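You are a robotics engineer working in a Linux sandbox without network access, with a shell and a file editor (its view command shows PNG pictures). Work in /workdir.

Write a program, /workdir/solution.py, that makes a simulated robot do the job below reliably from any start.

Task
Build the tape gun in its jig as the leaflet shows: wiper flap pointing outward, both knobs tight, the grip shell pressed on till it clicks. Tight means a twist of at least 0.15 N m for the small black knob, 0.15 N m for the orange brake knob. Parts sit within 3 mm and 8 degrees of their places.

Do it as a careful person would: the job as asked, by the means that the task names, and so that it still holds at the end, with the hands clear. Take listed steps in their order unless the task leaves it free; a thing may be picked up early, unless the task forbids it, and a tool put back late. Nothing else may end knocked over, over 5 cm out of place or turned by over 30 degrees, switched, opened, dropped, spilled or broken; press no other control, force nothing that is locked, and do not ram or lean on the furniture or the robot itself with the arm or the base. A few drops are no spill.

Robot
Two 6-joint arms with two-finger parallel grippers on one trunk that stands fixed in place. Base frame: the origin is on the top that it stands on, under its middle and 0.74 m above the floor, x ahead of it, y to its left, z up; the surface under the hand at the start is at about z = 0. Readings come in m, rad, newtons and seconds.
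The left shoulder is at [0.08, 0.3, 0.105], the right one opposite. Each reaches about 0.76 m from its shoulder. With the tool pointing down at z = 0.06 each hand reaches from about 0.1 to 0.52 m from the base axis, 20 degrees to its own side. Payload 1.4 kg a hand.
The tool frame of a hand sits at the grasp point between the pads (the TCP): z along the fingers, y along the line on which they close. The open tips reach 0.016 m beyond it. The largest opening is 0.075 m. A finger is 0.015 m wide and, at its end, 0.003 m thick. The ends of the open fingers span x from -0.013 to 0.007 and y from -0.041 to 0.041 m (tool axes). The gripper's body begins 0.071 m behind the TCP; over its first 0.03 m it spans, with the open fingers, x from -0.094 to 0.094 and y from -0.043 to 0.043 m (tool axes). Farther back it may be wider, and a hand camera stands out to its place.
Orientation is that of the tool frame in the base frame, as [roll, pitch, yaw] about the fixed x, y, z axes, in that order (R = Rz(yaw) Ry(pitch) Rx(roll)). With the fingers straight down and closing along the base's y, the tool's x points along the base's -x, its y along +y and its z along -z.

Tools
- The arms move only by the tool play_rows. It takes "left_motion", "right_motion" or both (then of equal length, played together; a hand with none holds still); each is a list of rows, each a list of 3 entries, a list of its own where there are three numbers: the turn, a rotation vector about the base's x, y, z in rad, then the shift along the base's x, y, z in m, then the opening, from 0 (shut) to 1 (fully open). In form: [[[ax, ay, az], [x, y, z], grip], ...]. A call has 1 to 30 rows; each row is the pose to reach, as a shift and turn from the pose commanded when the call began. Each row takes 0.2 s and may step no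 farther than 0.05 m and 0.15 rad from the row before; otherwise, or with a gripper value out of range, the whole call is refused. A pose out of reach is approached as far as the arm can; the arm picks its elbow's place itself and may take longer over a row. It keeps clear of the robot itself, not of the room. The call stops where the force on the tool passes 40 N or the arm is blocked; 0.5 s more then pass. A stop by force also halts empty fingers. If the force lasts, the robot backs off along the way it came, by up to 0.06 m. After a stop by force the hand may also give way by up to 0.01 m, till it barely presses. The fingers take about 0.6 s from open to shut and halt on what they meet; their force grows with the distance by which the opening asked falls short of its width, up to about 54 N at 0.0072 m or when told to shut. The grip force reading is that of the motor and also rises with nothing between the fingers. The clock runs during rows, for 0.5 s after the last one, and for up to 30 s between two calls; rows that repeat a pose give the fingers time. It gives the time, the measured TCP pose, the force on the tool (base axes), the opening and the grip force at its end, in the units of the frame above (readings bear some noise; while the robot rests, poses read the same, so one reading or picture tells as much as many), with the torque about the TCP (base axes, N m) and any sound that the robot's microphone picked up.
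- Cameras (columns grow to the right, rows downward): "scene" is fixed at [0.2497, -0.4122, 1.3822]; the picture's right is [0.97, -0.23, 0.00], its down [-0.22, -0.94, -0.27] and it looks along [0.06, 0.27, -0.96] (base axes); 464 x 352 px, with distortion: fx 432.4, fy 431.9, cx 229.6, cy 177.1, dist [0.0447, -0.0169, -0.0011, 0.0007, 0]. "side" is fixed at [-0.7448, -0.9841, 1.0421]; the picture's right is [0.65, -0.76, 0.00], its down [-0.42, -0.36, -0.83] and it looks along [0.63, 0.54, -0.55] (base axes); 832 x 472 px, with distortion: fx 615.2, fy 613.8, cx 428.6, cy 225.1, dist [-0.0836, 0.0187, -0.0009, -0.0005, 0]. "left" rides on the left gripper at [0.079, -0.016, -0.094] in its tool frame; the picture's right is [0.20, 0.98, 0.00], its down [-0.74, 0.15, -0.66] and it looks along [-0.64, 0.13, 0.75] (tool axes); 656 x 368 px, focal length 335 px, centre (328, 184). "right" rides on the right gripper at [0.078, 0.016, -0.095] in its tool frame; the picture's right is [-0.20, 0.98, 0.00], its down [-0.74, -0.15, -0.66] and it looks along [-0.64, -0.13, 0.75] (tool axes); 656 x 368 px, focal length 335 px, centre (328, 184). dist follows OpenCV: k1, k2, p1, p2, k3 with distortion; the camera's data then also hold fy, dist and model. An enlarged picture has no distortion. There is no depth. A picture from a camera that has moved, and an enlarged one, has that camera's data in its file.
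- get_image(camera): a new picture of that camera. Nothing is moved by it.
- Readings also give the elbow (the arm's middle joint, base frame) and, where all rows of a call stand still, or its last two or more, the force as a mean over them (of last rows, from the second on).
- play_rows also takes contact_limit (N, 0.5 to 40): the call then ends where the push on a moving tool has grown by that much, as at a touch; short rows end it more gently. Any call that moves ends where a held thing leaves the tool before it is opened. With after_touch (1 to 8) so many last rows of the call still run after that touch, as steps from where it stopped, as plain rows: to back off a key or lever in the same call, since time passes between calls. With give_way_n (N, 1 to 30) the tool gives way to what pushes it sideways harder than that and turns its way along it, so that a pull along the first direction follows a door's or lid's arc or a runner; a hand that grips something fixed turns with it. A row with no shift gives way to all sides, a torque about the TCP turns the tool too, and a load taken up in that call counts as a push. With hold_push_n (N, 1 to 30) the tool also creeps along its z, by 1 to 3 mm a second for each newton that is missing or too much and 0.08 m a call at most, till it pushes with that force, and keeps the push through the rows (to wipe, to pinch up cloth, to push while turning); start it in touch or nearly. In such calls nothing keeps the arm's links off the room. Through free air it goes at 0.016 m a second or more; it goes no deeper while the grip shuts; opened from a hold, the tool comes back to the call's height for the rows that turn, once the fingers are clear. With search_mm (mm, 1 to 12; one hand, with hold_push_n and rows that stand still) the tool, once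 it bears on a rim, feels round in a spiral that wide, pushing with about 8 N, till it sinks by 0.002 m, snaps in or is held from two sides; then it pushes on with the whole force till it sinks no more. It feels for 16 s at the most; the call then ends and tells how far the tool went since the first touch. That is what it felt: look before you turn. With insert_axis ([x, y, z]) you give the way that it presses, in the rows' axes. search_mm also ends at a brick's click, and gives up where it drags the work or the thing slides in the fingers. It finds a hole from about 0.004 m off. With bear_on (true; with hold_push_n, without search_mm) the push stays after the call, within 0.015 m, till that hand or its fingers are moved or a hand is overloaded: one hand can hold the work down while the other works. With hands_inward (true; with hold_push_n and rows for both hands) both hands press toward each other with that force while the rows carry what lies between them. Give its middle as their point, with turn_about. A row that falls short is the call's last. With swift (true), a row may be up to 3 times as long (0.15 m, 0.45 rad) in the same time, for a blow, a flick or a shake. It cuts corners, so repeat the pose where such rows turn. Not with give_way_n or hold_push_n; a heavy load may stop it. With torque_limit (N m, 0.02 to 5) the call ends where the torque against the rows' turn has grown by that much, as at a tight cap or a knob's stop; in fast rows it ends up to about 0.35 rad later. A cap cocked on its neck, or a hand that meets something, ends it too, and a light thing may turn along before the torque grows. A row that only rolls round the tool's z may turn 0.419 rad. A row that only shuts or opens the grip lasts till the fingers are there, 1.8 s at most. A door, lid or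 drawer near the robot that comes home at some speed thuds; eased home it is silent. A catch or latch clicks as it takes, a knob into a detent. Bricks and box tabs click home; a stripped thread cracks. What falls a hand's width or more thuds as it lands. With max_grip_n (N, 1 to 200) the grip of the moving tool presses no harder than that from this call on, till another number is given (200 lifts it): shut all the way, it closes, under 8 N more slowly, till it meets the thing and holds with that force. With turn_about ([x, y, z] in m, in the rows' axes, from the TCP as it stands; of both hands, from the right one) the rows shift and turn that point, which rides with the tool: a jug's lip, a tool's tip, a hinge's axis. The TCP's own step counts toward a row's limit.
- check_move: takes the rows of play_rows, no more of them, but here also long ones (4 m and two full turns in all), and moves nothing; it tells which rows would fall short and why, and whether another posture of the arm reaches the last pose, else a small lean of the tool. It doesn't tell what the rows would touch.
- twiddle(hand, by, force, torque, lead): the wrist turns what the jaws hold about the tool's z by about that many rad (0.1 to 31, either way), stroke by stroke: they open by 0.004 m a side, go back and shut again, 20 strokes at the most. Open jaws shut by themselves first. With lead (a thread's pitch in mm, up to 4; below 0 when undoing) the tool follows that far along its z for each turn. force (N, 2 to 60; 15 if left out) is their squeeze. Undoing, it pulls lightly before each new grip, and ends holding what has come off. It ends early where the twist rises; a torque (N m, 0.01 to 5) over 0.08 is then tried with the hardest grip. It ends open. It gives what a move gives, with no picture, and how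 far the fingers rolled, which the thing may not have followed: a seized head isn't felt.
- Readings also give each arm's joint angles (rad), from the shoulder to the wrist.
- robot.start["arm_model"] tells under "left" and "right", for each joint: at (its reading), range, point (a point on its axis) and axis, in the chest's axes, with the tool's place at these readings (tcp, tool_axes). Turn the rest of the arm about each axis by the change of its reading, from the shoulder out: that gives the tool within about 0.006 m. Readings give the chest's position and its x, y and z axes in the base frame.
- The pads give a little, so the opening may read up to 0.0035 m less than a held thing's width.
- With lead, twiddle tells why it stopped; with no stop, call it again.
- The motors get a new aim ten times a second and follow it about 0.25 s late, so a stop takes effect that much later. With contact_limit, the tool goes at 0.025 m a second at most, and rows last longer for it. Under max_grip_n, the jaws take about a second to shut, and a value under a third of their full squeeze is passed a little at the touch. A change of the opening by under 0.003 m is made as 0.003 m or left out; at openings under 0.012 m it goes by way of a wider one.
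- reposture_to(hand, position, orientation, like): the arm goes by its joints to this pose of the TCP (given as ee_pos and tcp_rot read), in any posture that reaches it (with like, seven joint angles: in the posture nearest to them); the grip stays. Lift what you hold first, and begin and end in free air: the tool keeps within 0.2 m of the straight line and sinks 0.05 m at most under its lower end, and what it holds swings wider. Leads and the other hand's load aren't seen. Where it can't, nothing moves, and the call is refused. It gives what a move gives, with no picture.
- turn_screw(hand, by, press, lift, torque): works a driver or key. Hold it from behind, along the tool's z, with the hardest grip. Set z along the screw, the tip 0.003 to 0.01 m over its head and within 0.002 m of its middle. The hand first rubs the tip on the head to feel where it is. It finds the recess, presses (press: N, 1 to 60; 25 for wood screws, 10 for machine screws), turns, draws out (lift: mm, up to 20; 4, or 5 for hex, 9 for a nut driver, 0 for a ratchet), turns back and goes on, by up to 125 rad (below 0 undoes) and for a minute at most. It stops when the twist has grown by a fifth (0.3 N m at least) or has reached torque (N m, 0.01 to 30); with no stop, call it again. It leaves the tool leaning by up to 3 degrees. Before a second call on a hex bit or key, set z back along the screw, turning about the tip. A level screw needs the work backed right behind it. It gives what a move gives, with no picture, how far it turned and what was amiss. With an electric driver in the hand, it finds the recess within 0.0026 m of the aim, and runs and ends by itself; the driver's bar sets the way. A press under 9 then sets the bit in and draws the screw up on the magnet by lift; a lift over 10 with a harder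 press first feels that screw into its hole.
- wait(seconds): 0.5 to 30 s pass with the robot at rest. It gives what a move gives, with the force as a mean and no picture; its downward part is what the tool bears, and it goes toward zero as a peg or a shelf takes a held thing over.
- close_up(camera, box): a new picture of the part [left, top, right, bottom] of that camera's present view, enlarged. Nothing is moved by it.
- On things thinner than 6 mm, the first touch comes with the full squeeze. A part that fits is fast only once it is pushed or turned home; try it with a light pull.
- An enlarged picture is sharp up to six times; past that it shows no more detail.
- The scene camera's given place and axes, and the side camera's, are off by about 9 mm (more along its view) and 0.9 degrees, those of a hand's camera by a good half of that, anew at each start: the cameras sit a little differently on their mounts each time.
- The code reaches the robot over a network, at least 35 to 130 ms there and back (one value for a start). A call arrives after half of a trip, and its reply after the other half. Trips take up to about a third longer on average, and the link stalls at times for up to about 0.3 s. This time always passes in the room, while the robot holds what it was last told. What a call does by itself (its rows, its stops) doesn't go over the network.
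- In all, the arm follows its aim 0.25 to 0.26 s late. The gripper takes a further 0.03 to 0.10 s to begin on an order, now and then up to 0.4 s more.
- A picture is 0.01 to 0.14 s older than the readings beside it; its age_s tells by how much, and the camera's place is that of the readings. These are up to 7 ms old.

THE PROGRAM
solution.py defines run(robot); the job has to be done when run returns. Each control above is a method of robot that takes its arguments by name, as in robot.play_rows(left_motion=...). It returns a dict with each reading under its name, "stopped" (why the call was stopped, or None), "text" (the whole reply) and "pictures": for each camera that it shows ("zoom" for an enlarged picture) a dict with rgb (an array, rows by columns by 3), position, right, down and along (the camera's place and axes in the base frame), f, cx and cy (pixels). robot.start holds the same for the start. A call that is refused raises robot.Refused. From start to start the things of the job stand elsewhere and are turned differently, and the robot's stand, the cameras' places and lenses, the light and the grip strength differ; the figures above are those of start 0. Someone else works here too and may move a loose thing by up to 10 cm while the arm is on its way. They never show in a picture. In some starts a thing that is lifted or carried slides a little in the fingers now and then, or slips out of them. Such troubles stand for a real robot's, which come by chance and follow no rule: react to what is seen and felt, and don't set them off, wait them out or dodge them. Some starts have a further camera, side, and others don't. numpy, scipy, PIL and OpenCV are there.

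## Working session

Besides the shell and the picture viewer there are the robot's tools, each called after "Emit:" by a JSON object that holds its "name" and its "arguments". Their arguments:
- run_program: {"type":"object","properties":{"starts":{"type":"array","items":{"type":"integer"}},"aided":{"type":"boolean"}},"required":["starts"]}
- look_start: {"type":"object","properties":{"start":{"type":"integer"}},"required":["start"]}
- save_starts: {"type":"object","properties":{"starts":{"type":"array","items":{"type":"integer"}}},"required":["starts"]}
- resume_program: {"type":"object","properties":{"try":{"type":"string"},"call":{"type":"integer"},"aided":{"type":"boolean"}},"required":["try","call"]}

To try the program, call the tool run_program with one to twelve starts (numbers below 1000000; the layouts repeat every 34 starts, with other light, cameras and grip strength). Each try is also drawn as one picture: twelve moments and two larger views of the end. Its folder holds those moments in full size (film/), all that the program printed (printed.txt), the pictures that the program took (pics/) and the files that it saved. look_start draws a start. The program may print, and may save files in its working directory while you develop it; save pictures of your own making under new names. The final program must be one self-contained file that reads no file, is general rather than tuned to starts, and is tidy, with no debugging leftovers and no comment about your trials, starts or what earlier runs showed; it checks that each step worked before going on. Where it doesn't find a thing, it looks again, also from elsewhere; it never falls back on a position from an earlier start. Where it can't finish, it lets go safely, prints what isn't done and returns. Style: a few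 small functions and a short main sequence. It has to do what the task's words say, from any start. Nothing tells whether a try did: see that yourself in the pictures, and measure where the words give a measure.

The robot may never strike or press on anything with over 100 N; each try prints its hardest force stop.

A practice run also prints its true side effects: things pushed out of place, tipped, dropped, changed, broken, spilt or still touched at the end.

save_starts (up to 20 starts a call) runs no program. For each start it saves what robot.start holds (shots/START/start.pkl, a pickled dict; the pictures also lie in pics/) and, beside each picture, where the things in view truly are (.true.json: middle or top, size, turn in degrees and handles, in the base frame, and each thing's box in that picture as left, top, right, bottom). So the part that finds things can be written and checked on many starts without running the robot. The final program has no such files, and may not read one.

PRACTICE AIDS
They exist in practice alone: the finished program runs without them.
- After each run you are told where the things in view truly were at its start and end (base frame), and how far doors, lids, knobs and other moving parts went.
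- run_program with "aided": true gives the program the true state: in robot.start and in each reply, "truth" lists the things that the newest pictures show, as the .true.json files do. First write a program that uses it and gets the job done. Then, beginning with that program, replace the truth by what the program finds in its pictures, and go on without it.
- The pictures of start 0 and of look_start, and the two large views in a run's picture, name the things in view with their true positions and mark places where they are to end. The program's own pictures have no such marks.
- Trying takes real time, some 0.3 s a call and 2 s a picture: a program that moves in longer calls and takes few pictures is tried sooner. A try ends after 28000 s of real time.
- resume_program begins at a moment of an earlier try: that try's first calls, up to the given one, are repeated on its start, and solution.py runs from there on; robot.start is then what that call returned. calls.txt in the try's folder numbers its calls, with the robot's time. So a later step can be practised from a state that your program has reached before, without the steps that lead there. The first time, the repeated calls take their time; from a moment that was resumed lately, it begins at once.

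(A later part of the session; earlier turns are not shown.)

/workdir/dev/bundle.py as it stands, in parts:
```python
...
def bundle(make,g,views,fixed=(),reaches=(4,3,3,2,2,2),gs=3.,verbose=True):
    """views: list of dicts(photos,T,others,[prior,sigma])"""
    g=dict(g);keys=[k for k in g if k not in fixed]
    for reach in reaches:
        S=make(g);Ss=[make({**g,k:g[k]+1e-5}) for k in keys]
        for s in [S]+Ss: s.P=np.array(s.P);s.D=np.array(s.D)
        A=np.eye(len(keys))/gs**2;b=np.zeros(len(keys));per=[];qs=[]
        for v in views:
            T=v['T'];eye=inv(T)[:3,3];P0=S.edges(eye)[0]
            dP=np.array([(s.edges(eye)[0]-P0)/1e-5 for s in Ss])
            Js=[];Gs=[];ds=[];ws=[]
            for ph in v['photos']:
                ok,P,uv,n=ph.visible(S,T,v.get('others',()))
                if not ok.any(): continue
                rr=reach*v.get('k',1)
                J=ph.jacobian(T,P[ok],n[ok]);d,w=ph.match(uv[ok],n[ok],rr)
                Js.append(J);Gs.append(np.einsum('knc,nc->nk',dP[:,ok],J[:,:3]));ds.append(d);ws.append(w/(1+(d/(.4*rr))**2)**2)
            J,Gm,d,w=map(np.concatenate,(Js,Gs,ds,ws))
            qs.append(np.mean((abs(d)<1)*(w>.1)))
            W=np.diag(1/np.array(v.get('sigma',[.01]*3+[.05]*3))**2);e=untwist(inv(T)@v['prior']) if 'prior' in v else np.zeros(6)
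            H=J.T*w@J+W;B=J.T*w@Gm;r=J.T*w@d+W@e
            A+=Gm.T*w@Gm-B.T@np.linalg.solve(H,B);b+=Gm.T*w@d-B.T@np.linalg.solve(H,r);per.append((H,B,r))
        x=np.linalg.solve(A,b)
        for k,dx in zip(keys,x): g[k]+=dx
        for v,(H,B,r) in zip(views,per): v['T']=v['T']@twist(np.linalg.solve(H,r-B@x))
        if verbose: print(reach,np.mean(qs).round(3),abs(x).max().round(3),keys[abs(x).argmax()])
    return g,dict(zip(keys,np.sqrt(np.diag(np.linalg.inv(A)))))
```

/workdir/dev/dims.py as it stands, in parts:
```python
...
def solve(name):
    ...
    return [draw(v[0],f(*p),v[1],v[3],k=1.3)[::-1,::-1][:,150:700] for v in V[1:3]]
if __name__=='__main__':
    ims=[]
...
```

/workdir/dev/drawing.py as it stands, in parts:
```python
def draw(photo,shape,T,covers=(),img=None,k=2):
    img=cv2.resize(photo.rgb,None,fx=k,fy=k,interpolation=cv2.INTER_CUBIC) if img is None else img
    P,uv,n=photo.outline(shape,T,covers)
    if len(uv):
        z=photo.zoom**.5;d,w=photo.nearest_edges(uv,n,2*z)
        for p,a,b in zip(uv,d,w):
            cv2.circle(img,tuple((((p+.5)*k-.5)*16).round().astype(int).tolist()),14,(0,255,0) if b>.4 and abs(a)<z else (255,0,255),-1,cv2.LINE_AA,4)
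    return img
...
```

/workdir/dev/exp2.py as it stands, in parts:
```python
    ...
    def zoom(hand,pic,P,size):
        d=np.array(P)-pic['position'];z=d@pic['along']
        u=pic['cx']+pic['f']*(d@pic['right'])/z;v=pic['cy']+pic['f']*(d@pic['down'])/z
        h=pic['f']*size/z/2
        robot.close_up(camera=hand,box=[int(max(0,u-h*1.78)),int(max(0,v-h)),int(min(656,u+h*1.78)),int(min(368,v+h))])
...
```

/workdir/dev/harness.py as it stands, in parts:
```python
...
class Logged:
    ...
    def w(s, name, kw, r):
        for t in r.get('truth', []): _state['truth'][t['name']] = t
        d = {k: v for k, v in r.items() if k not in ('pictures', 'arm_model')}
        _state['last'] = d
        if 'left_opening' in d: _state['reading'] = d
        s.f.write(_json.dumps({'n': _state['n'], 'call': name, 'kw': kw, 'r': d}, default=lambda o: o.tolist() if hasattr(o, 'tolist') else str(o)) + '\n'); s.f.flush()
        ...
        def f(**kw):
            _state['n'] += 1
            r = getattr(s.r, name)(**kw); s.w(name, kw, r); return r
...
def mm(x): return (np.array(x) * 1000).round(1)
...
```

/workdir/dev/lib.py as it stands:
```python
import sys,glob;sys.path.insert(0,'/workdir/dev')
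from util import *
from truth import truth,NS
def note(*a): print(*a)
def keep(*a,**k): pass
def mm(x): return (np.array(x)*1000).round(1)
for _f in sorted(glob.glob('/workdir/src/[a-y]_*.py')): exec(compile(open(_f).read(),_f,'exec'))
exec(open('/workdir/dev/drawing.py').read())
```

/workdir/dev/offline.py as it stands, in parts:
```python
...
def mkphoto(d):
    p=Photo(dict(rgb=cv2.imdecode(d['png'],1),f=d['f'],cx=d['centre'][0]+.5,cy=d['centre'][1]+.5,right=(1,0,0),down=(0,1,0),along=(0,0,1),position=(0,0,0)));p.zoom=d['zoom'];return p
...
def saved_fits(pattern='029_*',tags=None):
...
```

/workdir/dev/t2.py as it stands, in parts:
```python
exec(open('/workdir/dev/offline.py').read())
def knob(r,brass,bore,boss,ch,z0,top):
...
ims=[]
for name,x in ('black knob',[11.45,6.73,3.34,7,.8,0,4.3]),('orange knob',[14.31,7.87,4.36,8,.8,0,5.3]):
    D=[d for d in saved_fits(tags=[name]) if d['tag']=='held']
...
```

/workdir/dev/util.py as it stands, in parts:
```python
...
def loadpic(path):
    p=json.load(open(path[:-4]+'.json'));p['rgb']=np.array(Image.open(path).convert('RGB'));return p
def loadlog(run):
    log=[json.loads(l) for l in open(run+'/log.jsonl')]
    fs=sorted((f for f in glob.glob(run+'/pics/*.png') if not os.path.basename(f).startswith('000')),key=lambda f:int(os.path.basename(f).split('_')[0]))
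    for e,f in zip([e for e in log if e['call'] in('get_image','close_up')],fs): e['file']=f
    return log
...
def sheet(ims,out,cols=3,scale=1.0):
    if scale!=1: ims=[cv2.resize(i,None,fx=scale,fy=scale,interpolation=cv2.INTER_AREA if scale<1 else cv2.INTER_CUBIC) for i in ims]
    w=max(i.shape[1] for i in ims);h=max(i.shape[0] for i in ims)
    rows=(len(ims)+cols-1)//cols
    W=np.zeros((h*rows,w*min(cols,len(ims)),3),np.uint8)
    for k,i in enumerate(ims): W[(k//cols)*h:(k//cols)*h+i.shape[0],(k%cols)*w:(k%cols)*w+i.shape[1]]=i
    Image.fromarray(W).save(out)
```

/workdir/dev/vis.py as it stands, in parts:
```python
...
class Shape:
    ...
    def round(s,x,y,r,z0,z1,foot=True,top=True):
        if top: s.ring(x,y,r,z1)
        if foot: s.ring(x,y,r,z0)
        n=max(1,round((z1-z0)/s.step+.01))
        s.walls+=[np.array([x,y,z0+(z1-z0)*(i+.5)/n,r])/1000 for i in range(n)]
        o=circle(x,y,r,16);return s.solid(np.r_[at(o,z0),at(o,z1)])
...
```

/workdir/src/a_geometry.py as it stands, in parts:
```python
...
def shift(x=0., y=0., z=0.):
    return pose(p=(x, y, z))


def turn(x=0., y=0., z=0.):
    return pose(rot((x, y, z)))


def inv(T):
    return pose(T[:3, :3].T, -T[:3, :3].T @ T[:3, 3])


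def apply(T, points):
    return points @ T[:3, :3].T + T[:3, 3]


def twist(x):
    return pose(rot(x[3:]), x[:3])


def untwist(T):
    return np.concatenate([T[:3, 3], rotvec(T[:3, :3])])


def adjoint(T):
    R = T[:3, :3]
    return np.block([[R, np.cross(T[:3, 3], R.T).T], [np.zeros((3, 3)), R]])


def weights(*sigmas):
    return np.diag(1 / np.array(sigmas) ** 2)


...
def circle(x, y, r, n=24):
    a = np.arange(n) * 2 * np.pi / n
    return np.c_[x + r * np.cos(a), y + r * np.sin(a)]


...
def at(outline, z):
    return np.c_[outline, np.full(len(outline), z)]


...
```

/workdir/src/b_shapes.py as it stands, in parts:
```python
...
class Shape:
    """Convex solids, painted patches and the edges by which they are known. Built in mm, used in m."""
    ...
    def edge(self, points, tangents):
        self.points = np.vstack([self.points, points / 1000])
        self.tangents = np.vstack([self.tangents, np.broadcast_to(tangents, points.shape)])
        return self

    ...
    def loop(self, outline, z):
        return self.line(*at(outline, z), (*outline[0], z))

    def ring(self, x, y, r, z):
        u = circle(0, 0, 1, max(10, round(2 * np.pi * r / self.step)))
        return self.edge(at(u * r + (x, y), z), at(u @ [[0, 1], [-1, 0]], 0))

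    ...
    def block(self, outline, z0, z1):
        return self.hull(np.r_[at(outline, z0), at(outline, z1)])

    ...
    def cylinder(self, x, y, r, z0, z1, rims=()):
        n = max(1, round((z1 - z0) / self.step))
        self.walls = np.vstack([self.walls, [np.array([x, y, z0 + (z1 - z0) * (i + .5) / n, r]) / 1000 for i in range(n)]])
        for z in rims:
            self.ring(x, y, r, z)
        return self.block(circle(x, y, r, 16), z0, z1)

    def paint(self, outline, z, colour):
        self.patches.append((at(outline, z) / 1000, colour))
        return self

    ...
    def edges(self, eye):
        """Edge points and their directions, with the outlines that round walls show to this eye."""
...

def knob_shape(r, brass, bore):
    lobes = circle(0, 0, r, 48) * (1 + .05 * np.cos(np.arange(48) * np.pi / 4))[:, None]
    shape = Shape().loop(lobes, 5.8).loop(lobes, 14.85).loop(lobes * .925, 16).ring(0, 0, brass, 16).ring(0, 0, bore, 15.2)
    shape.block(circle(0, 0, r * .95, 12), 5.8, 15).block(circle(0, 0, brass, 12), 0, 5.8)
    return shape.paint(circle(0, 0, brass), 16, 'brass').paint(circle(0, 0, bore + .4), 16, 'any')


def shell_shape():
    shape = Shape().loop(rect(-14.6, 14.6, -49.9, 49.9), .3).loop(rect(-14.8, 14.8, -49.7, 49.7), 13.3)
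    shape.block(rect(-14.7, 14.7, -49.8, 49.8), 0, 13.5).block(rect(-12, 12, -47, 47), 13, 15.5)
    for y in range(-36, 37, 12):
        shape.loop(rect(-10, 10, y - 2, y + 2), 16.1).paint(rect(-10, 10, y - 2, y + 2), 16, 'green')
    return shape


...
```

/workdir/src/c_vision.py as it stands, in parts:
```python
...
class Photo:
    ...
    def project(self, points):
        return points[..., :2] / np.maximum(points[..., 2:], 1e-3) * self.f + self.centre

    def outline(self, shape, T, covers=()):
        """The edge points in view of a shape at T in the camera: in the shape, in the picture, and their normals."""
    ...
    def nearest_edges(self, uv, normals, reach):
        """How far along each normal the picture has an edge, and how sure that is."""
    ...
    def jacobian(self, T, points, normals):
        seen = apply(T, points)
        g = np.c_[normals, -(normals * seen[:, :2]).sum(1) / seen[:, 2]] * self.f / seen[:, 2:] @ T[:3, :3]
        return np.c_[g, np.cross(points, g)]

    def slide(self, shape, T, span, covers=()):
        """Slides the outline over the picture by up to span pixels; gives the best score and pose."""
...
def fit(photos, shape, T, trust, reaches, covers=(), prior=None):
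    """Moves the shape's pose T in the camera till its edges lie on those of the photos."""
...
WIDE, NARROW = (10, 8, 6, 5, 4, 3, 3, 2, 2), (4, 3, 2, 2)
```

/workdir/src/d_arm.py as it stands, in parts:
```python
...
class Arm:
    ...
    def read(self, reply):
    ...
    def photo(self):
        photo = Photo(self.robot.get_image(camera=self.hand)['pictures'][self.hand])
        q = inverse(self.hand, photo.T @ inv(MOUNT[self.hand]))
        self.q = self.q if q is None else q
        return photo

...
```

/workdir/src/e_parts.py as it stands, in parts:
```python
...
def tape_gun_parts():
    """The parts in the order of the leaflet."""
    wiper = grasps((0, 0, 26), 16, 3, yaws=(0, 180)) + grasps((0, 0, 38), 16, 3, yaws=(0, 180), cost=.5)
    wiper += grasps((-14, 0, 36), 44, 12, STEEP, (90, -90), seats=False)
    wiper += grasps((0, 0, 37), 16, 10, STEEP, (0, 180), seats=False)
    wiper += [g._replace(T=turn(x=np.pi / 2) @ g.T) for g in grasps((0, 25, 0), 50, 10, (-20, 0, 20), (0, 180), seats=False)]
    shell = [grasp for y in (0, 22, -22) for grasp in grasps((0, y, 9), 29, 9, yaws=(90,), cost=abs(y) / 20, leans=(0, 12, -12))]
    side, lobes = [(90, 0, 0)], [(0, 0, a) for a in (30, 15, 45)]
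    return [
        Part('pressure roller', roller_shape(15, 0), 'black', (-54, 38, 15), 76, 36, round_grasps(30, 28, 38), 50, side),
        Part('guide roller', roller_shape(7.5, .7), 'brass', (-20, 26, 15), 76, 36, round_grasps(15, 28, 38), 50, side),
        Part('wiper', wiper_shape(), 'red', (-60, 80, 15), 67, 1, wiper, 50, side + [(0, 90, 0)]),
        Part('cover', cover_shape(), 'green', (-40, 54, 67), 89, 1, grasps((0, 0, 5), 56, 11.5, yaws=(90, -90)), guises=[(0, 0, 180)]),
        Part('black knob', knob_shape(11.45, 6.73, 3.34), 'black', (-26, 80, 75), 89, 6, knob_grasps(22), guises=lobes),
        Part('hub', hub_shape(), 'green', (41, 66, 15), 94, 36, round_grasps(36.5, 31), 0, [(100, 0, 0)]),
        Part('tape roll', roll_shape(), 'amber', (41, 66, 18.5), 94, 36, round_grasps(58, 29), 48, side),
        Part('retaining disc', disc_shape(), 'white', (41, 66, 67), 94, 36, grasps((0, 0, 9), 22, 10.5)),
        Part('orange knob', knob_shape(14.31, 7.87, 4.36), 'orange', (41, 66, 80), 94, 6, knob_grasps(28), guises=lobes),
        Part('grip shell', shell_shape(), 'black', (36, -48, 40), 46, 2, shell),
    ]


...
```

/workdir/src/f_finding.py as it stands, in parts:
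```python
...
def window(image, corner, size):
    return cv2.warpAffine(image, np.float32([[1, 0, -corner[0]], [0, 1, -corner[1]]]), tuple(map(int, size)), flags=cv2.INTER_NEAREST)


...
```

View /workdir/view/a.png

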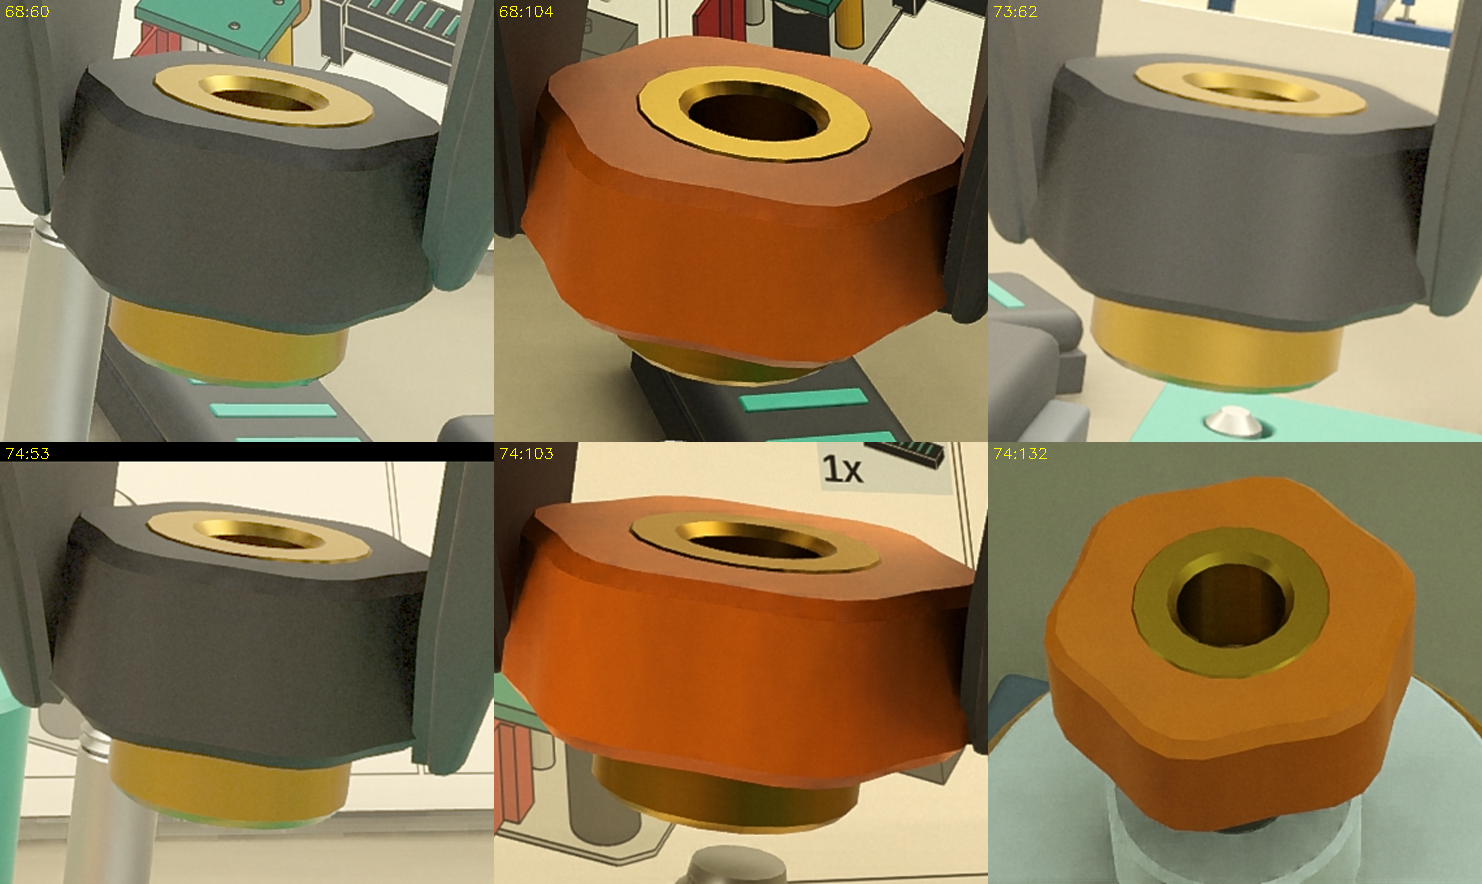

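```bash
cd /workdir && cat > dev/knobfit.py <<'EOF'
exec(open('/workdir/dev/offline.py').read())
class A:
    def __init__(s,g): s.__dict__.update(g)
def make(g):
    a=A(g);u=circle(0,0,1,48);rr=a.r*(1+a.amp*np.cos(np.arange(48)*np.pi/4))
    L=lambda d:u*(rr-d)[:,None]
    s=Shape(1.6).loop(L(a.c0),a.z0).loop(L(0),a.z1).loop(L(0),a.z2).loop(L(a.c3),a.z3)
    for r,z in (a.rb,16),(a.rc,16),(a.rh,a.zh),(a.rB,a.zB),(a.rB-a.cB,0):
        u2=circle(0,0,1,36);s.edge(at(u2*r,z),at(u2@[[0,1],[-1,0]],0))
    s.walls=np.array([[0,0,z/1000,a.rB/1000] for z in (1.2,2,3,4)])
    s.block(circle(0,0,a.r*.95,12),a.z1,15).block(circle(0,0,a.rB,16),a.zB,a.z1)
    return s
def bundle(make,g,views,fixed=(),reaches=(4,3,3,2,2,2),gs=1.):
    g=dict(g);keys=[k for k in g if k not in fixed]
    for reach in reaches:
        S=make(g);Ss=[make({**g,k:g[k]+1e-5}) for k in keys]
        Am=np.eye(len(keys))/gs**2;b=np.zeros(len(keys));per=[];qs=[]
        for v in views:
            T=v['T'];ph=v['ph'];eye=inv(T)[:3,3];P0=S.edges(eye)[0]
            dP=np.array([(s.edges(eye)[0]-P0)/1e-5 for s in Ss])
            P,uv,n=ph.outline(S,T,v['covers']);idx=[np.abs(P0-p).sum(1).argmin() for p in P]
            k=ph.zoom**.5;J=ph.jacobian(T,P,n)/k;d,w=ph.nearest_edges(uv,n,reach*k);d=d/k
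            G=np.einsum('knc,nc->nk',dP[:,idx],J[:,:3]);qs.append(np.mean(w*(abs(d)<1)));w=w/(1+(d/(.4*reach))**2)**2
            W=v['trust'];H=J.T*w@J+W;B=J.T*w@G;r=J.T*w@d+W@untwist(inv(T)@v['prior'])
            Am+=G.T*w@G-B.T@np.linalg.solve(H,B);b+=G.T*w@d-B.T@np.linalg.solve(H,r);per.append((H,B,r))
        x=np.linalg.solve(Am,b)
        for k,dx in zip(keys,x): g[k]+=dx
        for v,(H,B,r) in zip(views,per): v['T']=v['T']@twist(np.linalg.solve(H,r-B@x))
        print(reach,np.round(qs,2))
    return g
if __name__=='__main__':
  ims=[]
  for name,g,ids in [('black knob',dict(r=11.45,amp=.05,c0=.7,z0=5,z1=5.8,z2=14.85,z3=15.8,c3=.9,rb=6.73,rc=4.05,rh=3.34,zh=15.2,rB=7.2,zB=.7,cB=.7),'68:59 68:60 68:71 68:74 73:61 73:62 73:77 73:80 74:52 74:53 74:60 74:61 74:68 80:58 80:59'),
     ('orange knob',dict(r=14.31,amp=.05,c0=.7,z0=5,z1=5.8,z2=14.85,z3=15.8,c3=.9,rb=7.87,rc=5.05,rh=4.36,zh=15.2,rB=8.3,zB=.7,cB=.7),'68:103 68:104 68:109 68:112 73:101 73:102 74:102 74:126 74:127 80:94 80:95 80:99')]:
    views=[dict(ph=mkphoto(d),T=d['T'],prior=d['T'],covers=d['covers'],id=d['id'],trust=weights(.003,.003,.003,.03,.03,.1)) for d in saved_fits('029_*',[name]) if d['id'] in ids.split()]
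    g=bundle(make,g,views,fixed=['r'],reaches=(3,3,2,2,2,1.5,1.5,1.5,1,1))
    print(name,{k:round(float(v),3) for k,v in g.items()})
    for v in views:
        if v['id'] in '68:60 73:62 74:53 74:102 68:104 80:95'.split():
            ph=v['ph'];c=(ph.project(apply(v['T'],np.array([[0,0,.008]])))[0]*1.3).astype(int)
            ph.rgb=((ph.rgb/255.)**.6*255).astype(np.uint8)
            ims.append(window(draw(ph,make(g),v['T'],v['covers'],k=1.3),c-(240,210),(480,420))[::-1,::-1])
  sheet(ims,'/workdir/view/a.png',3)
EOF
python3 dev/knobfit.py
```

```text
3 [0.67 0.65 0.67 0.64 0.66 0.46 0.62 0.61 0.66 0.45 0.68 0.6  0.64 0.77 0.71]
3 [0.71 0.71 0.73 0.63 0.69 0.49 0.68 0.64 0.72 0.54 0.69 0.62 0.68 0.77 0.71]
2 [0.74 0.75 0.75 0.68 0.74 0.55 0.72 0.7  0.72 0.57 0.7  0.72 0.73 0.76 0.72]
2 [0.74 0.75 0.74 0.66 0.74 0.54 0.72 0.7  0.72 0.57 0.71 0.72 0.72 0.76 0.71]
2 [0.74 0.73 0.74 0.67 0.74 0.54 0.73 0.71 0.73 0.56 0.72 0.72 0.73 0.76 0.71]
1.5 [0.75 0.73 0.75 0.69 0.74 0.55 0.73 0.72 0.73 0.56 0.73 0.73 0.74 0.76 0.74]
1.5 [0.75 0.73 0.75 0.7  0.74 0.56 0.73 0.71 0.73 0.56 0.74 0.72 0.74 0.76 0.76]
1.5 [0.75 0.74 0.75 0.71 0.74 0.56 0.74 0.71 0.72 0.56 0.74 0.72 0.74 0.76 0.78]
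1 [0.74 0.74 0.75 0.72 0.74 0.55 0.74 0.71 0.72 0.56 0.75 0.73 0.75 0.79 0.78]
1 [0.73 0.74 0.74 0.73 0.73 0.56 0.72 0.72 0.72 0.56 0.75 0.72 0.74 0.8  0.78]
black knob {'r': 11.45, 'amp': 0.05, 'c0': 0.197, 'z0': 5.348, 'z1': 5.693, 'z2': 14.745, 'z3': 15.771, 'c3': 0.959, 'rb': 6.7, 'rc': 4.049, 'rh': 3.325, 'zh': 15.237, 'rB': 7.379, 'zB': 0.377, 'cB': 0.28}
3 [0.74 0.61 0.74 0.8  0.77 0.71 0.66 0.82 0.64 0.74 0.62 0.74]
3 [0.81 0.75 0.8  0.83 0.82 0.81 0.7  0.86 0.71 0.8  0.72 0.82]
2 [0.83 0.76 0.83 0.84 0.87 0.82 0.71 0.89 0.74 0.81 0.76 0.82]
2 [0.84 0.77 0.83 0.83 0.86 0.82 0.73 0.89 0.74 0.8  0.74 0.82]
2 [0.84 0.77 0.83 0.84 0.86 0.81 0.73 0.89 0.72 0.8  0.74 0.82]
1.5 [0.84 0.78 0.83 0.85 0.86 0.81 0.73 0.89 0.72 0.8  0.75 0.82]
1.5 [0.84 0.78 0.82 0.84 0.86 0.8  0.73 0.89 0.72 0.79 0.75 0.81]
1.5 [0.84 0.77 0.82 0.84 0.86 0.8  0.73 0.89 0.71 0.79 0.74 0.81]
1 [0.84 0.77 0.83 0.84 0.86 0.8  0.74 0.89 0.71 0.78 0.74 0.81]
1 [0.84 0.77 0.82 0.84 0.86 0.8  0.74 0.89 0.71 0.78 0.74 0.81]
orange knob {'r': 14.31, 'amp': 0.05, 'c0': 0.008, 'z0': 5.708, 'z1': 5.718, 'z2': 14.765, 'z3': 15.79, 'c3': 0.951, 'rb': 7.678, 'rc': 5.026, 'rh': 4.317, 'zh': 15.255, 'rB': 8.476, 'zB': 0.449, 'cB': 0.506}
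```

View /workdir/view/a.png

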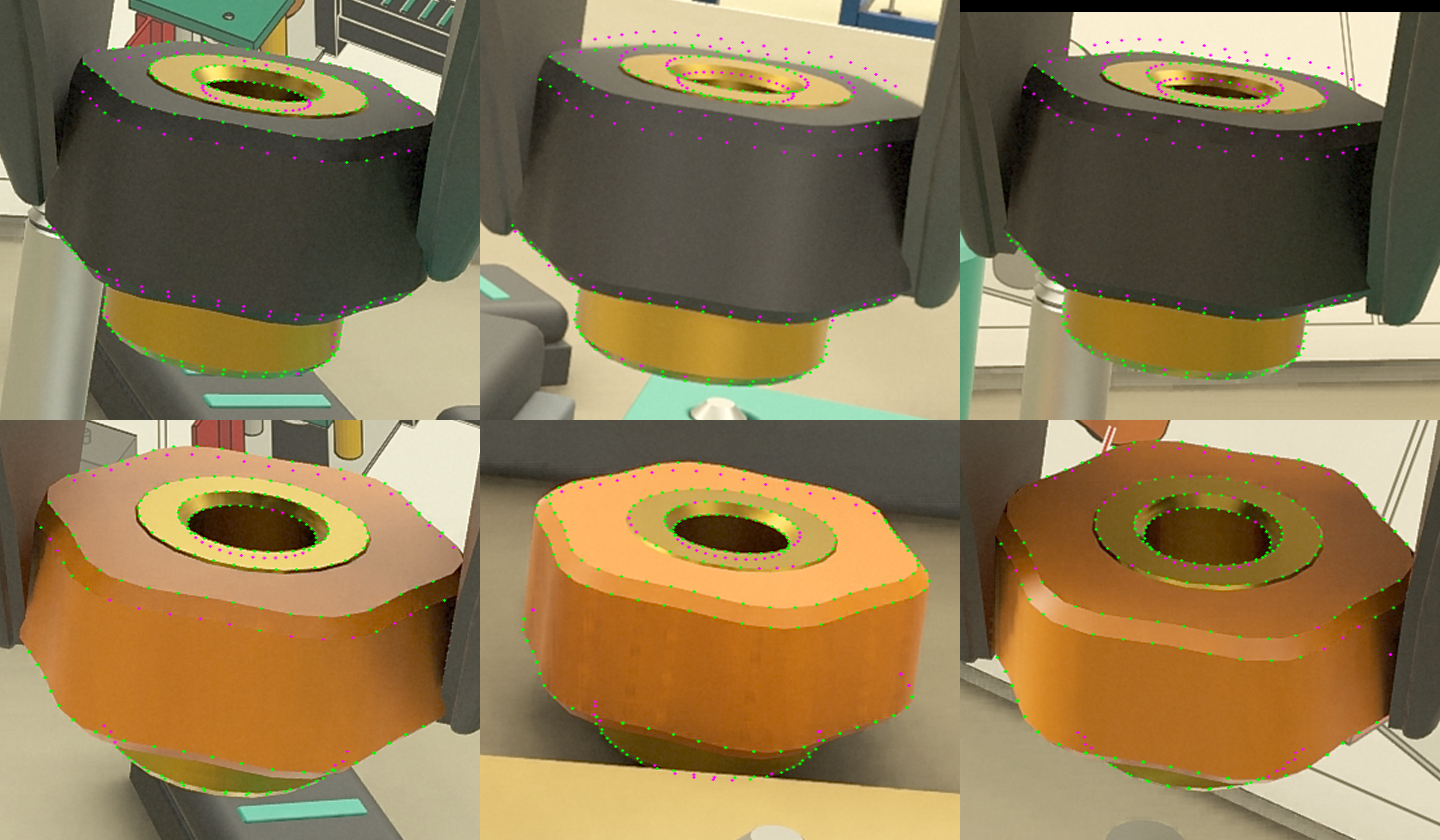

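```bash
cd /workdir && cat > /tmp/e1.py <<'EOF'
import sys;sys.path.insert(0,'dev');from edit import *
cut('src/b_shapes.py','def knob_shape','def shell_shape','''def knob_shape(r, brass, bore):
    lobes = lambda less: circle(0, 0, 1, 48) * (r - less + .05 * r * np.cos(np.arange(48) * np.pi / 4))[:, None]
    shape = Shape(1.6).loop(lobes(.3), 5.3).loop(lobes(0), 14.75).loop(lobes(.95), 15.78).block(circle(0, 0, r * .95, 12), 5.3, 15)
    shape.step = .8
    shape.cylinder(0, 0, brass + .72, .4, 5.3, [.3]).ring(0, 0, brass, 16).ring(0, 0, bore + .72, 16).ring(0, 0, bore, 15.25)
    return shape.paint(circle(0, 0, brass), 16, 'brass').paint(circle(0, 0, bore + .4), 16, 'any')


''')
sub('src/e_parts.py','knob_shape(11.45, 6.73, 3.34)','knob_shape(11.45, 6.7, 3.32)')
sub('src/e_parts.py','knob_shape(14.31, 7.87, 4.36)','knob_shape(14.31, 7.7, 4.32)')
EOF
python3 /tmp/e1.py; cat >> dev/offline.py <<'EOF'
def replays(pattern='029_*',tags=None):
    """saved fits together with their base photo"""
    logs={}
    for d in saved_fits(pattern,tags):
        st,k=d['id'].split(':');run=glob.glob('/workdir/runs/'+pattern.split('_')[0]+'_start'+st)[0]
        if run not in logs:
            import re
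            logs[run]=(loadlog(run),{int(m[2]):int(m[1]) for m in re.finditer(r'\[(\d+)\]\s+fit (\d+)',open(run+'/log.txt').read())})
        log,ns=logs[run];n=ns[int(k)]
        e=[e for e in log if e['call']=='get_image' and e['n']<=n and e['kw']['camera']!='scene'][-1]
        d['photo']=Photo(loadpic(e['file']));d['zoomed']=mkphoto(d)
        if d['tag']=='held':
            d['view']=d['covers'][0][1];d['held']=inv(twist(np.array(d['kw']['d'])))@inv(d['view'])@d['T']
        yield d
EOF
cat > /tmp/k3.py <<'EOF'
exec(open('/workdir/dev/offline.py').read())
import time
P={p.name:p for p in tape_gun_parts()}
seen=set()
for d in replays('029_*',['black knob','orange knob']):
    if d['tag']!='held': continue
    part=P[d['part']];photo,zoom,covers,view,held=d['photo'],d['zoomed'],d['covers'],d['view'],d['held']
    move=adjoint(held);trust = move.T @ weights(.003, .001, .003, .01, .06, .01) @ move + weights(9, 9, 9, 9, 9, .001 if part.round else 9)
    t=time.time();out=[]
    for span, swing in [(12, 0)] + [(45, a) for a in (0, .08,-.08,.16, -.16)]:
        expected = view @ turn(y=swing) @ held
        found = fit([photo], part.shape, photo.slide(part.shape, expected, span, covers)[1], trust, WIDE[2:], covers, expected)
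        found = fit([photo, zoom], part.shape, found.T, trust, NARROW, covers, expected)
        x=untwist(inv(view) @ found.T @ inv(held))
        out.append('%.2f(%.0f,%.0f,%.0f)'%(found.share,x[0]*1000,x[2]*1000,x[4]*1000))
    print(d['id'],'%.2f'%d['share'],*out,'%.1fs'%(time.time()-t))
EOF
python3 /tmp/k3.py
```

```text
68:60 0.58 0.69(1,1,10) 0.69(1,1,10) 0.69(1,1,10) 0.70(1,1,9) 0.52(-1,2,232) 0.69(1,1,9) 0.2s
68:62 0.56 0.68(-1,1,7) 0.68(-1,1,7) 0.68(-1,1,8) 0.68(-1,1,7) 0.52(-1,1,223) 0.68(-1,1,7) 0.2s
68:64 0.58 0.69(-1,2,8) 0.69(-1,2,8) 0.70(-1,2,8) 0.69(-1,2,7) 0.49(-0,-1,94) 0.70(-1,2,7) 0.2s
68:66 0.58 0.70(-1,2,7) 0.70(-1,2,7) 0.70(-1,2,8) 0.70(-1,2,7) 0.48(-0,-1,99) 0.70(-1,2,7) 0.2s
68:68 0.57 0.69(-1,2,5) 0.69(-1,2,5) 0.69(-1,2,5) 0.69(-1,2,4) 0.49(-0,-1,91) 0.69(-1,2,4) 0.2s
68:104 0.68 0.75(0,-0,10) 0.75(0,-0,10) 0.75(0,-0,10) 0.75(0,-0,9) 0.75(0,-0,10) 0.75(0,-0,9) 0.2s
68:106 0.69 0.76(-0,-0,6) 0.76(-0,-0,6) 0.76(-0,-0,7) 0.77(-0,-0,6) 0.76(-0,-0,7) 0.77(-0,-0,6) 0.2s
73:62 0.51 0.65(1,-2,14) 0.65(1,-2,14) 0.47(-1,0,144) 0.55(2,-3,-41) 0.46(-9,-11,74) 0.55(2,-3,-42) 0.2s
73:64 0.49 0.55(-1,2,-12) 0.55(-1,2,-12) 0.52(-11,-10,78) 0.36(-12,-8,-93) 0.51(-11,-10,82) 0.29(-11,-10,-184) 0.1s
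73:66 0.50 0.55(-2,2,-14) 0.38(-12,-9,-90) 0.51(-11,-11,78) 0.37(-12,-9,-96) 0.52(-11,-11,80) 0.32(-11,-10,-185) 0.1s
73:68 0.54 0.56(-2,3,-10) 0.56(-2,3,-10) 0.42(-9,-7,110) 0.56(-2,3,-11) 0.44(-10,-6,115) 0.56(-2,3,-12) 0.2s
73:70 0.52 0.27(-5,-2,-91) 0.34(7,8,-63) 0.40(-4,-4,5) 0.41(7,10,-103) 0.39(-5,-5,60) 0.42(6,10,-106) 0.1s
73:72 0.53 0.63(1,-2,11) 0.63(1,-2,11) 0.63(1,-2,12) 0.55(1,-2,-20) 0.42(-1,0,133) 0.54(2,-2,-45) 0.2s
73:74 0.49 0.54(-1,1,-7) 0.54(-1,1,-7) 0.54(-1,1,-6) 0.54(-1,1,-8) 0.48(3,-6,208) 0.54(-1,1,-8) 0.2s
73:102 0.79 0.82(1,-0,8) 0.82(1,-0,8) 0.82(1,-0,8) 0.82(1,-0,7) 0.82(1,-0,9) 0.82(1,-0,6) 0.2s
73:104 0.77 0.81(0,-0,9) 0.81(0,-0,9) 0.81(0,-0,9) 0.80(0,-0,8) 0.80(0,-1,10) 0.81(0,-0,7) 0.2s
74:53 0.54 0.69(-2,-1,3) 0.69(-2,-1,3) 0.69(-2,-1,3) 0.63(-1,-1,-20) 0.51(-3,1,136) 0.59(-0,-2,-49) 0.2s
74:55 0.52 0.58(-1,1,-12) 0.58(-1,1,-12) 0.58(-1,1,-11) 0.58(-1,1,-12) 0.50(-1,2,221) 0.58(-1,1,-13) 0.2s
74:57 0.62 0.68(0,-2,5) 0.68(0,-2,5) 0.37(-13,-10,-38) 0.68(0,-2,4) 0.48(-2,2,196) 0.56(1,-3,-51) 0.2s
74:59 0.54 0.33(-1,1,-4) 0.55(12,12,44) 0.52(12,12,77) 0.55(12,12,36) 0.33(-2,2,143) 0.49(10,16,-31) 0.1s
74:61 0.64 0.74(-0,0,0) 0.74(-0,0,0) 0.74(-0,0,0) 0.74(-0,0,-0) 0.75(-0,0,1) 0.74(-0,0,-1) 0.2s
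74:63 0.64 0.74(-0,0,6) 0.74(-0,0,6) 0.74(-0,0,6) 0.74(-0,0,6) 0.74(-0,0,7) 0.74(-0,0,5) 0.2s
74:65 0.64 0.75(-0,0,5) 0.75(-0,0,5) 0.75(-0,0,6) 0.75(-0,0,5) 0.75(-0,0,6) 0.75(-0,0,5) 0.2s
74:103 0.47 0.54(1,-1,-37) 0.54(1,-1,-37) 0.62(-0,0,2) 0.54(1,-1,-37) 0.55(-1,-3,186) 0.54(1,-1,-38) 0.2s
74:105 0.48 0.56(-0,0,-4) 0.56(-0,0,-4) 0.56(-0,0,-4) 0.56(-0,0,-5) 0.55(-2,-2,218) 0.56(-0,0,-5) 0.2s
74:107 0.49 0.54(-1,1,-3) 0.54(-1,1,-3) 0.54(-1,1,-3) 0.54(-1,1,-4) 0.41(2,-5,92) 0.54(-1,1,-4) 0.2s
74:109 0.49 0.55(-1,1,-4) 0.55(-1,1,-4) 0.55(-1,1,-3) 0.55(-1,1,-4) 0.45(0,-1,30) 0.56(-1,1,-5) 0.2s
74:111 0.51 0.55(-1,1,-4) 0.55(-1,1,-4) 0.55(-1,1,-4) 0.55(-1,1,-5) 0.45(-0,-1,111) 0.56(-1,1,-5) 0.2s
74:113 0.50 0.56(-1,2,-7) 0.56(-1,2,-7) 0.56(-1,2,-6) 0.56(-1,2,-7) 0.39(3,-7,171) 0.56(-1,2,-8) 0.2s
74:115 0.50 0.55(-1,1,-2) 0.55(-1,1,-2) 0.55(-1,1,-2) 0.54(-1,1,-3) 0.43(2,-4,69) 0.55(-1,1,-3) 0.2s
74:117 0.50 0.56(-1,1,-7) 0.56(-1,1,-7) 0.56(-1,1,-6) 0.56(-1,1,-7) 0.41(2,-5,109) 0.57(-1,1,-8) 0.2s
74:119 0.49 0.55(-1,1,-7) 0.55(-1,1,-7) 0.55(-1,1,-6) 0.55(-1,1,-7) 0.39(3,-5,97) 0.56(-1,1,-7) 0.2s
74:121 0.48 0.52(-0,0,1) 0.52(-0,0,1) 0.52(-0,0,1) 0.52(-0,0,0) 0.44(-0,0,104) 0.52(-1,1,-1) 0.2s
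74:123 0.48 0.56(-1,2,-6) 0.56(-1,2,-6) 0.47(0,-1,26) 0.56(-1,2,-6) 0.42(2,-5,110) 0.56(-1,2,-7) 0.2s
74:125 0.51 0.44(2,-3,3) 0.44(2,-3,3) 0.47(4,-6,62) 0.43(2,-3,1) 0.57(-5,2,205) 0.44(2,-3,0) 0.2s
74:127 0.77 0.70(-3,0,9) 0.70(-3,0,9) 0.70(-2,0,11) 0.70(-3,0,9) 0.70(-2,0,11) 0.70(-3,0,8) 0.2s
74:129 0.77 0.71(0,-0,10) 0.71(0,-0,10) 0.71(0,-1,11) 0.71(0,-0,9) 0.71(0,-1,11) 0.71(0,-0,9) 0.1s
80:59 0.74 0.76(0,-1,10) 0.76(0,-1,10) 0.76(0,-1,11) 0.75(0,-1,9) 0.76(0,-1,13) 0.75(0,-1,7) 0.1s
80:61 0.73 0.75(1,-1,15) 0.75(1,-1,15) 0.75(1,-1,16) 0.75(1,-1,13) 0.75(1,-1,17) 0.75(1,-1,12) 0.2s
80:95 0.73 0.73(-0,0,2) 0.73(-0,0,2) 0.73(-0,0,2) 0.73(-0,1,1) 0.73(-0,0,2) 0.72(-0,1,1) 0.2s
80:97 0.72 0.72(-0,-0,2) 0.72(-0,-0,2) 0.73(-0,-0,2) 0.73(-0,-0,2) 0.73(-0,-0,3) 0.73(-0,-0,2) 0.2s
```

```bash
cd /workdir && cat > /tmp/k4.py <<'EOF'
exec(open('/workdir/dev/offline.py').read())
import time
P={p.name:p for p in tape_gun_parts()}
ims=[];rng=np.random.default_rng(0)
for d in replays('029_*',['black knob','orange knob']):
    if d['id'] not in '73:62 73:64 73:74 74:53 74:55 74:103 74:105 74:127'.split(): continue
    part=P[d['part']];photo,zoom,covers,view,held=d['photo'],d['zoomed'],d['covers'],d['view'],d['held']
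    trust=weights(.01,.01,.01,.1,.1,.2);res=[];c=np.array([0,0,.009])
    for k in range(150):
        T=d['T']@shift(*c)@twist(rng.normal(size=6)*[.002,.002,.002,.06,.06,.1])@shift(*-c)
        T=zoom.slide(part.shape,T,30,covers)[1]
        f=fit([zoom],part.shape,T,trust,(3,3,2,2,1.5,1.5),covers,d['T']);res.append(f)
    res.sort(key=lambda f:-f.share)
    print(d['id'],[('%.2f'%f.share,mm(untwist(inv(view)@f.T@inv(held))).round(0).astype(int).tolist()) for f in res[:1]+res[10:11]+res[40:41]],mm(untwist(inv(view)@res[0].T))[:3])
    ph=zoom;T=res[0].T;c=(ph.project(apply(T,np.array([[0,0,.008]])))[0]*1.1).astype(int)
    ph.rgb=((ph.rgb/255.)**.6*255).astype(np.uint8)
    ims.append(window(draw(ph,part.shape,T,covers,k=1.1),c-(190,175),(380,350))[::-1,::-1])
sheet(ims,'/workdir/view/a.png',4)
EOF
python3 /tmp/k4.py
```

```text
73:62 [('0.76', [0, 0, -1, 0, 12, -3]), ('0.73', [1, 0, -2, -4, 17, -7]), ('0.57', [2, -1, -4, -72, -8, -49])] [ 8.3  0.1 18. ]
73:64 [('0.76', [-3, 1, 4, 0, 40, -5]), ('0.72', [-1, 0, 2, 4, 44, -2]), ('0.54', [-1, 0, 1, 4, 14, -23])] [ 8.4  0.1 17.9]
73:74 [('0.70', [-2, 1, 3, 1, 44, -12]), ('0.67', [-1, 0, 1, -2, 50, -13]), ('0.52', [0, 0, 0, -3, -3, -5])] [ 8.6  0.2 18.2]
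74:53 [('0.78', [-2, 0, -1, 1, 4, -5]), ('0.74', [0, 0, -3, -5, 10, -10]), ('0.56', [0, 0, -3, -43, -47, -45])] [ 6.8  0.1 17.8]
74:55 [('0.71', [-1, 0, 1, 1, 45, -3]), ('0.67', [-1, 1, 2, 43, 28, 32]), ('0.54', [0, 0, 0, -21, -5, -23])] [ 8.7 -0.4 15.5]
74:103 [('0.71', [0, 0, 0, 2, 1, -2]), ('0.71', [0, 0, 0, 4, 1, 1]), ('0.53', [1, 0, -1, -21, -46, -22])] [ 8.2  0.2 18.9]
74:105 [('0.72', [-1, 0, 2, 9, 33, 2]), ('0.71', [-1, 0, 2, 9, 33, 3]), ('0.54', [-1, 0, 1, -18, -14, -23])] [ 8.2  0.2 18.9]
74:127 [('0.70', [-3, 0, 0, -1, 8, 0]), ('0.70', [-2, 0, 0, -1, 9, 1]), ('0.70', [-2, 0, 0, -1, 9, 1])] [-0.6 -0.1 19.5]
```

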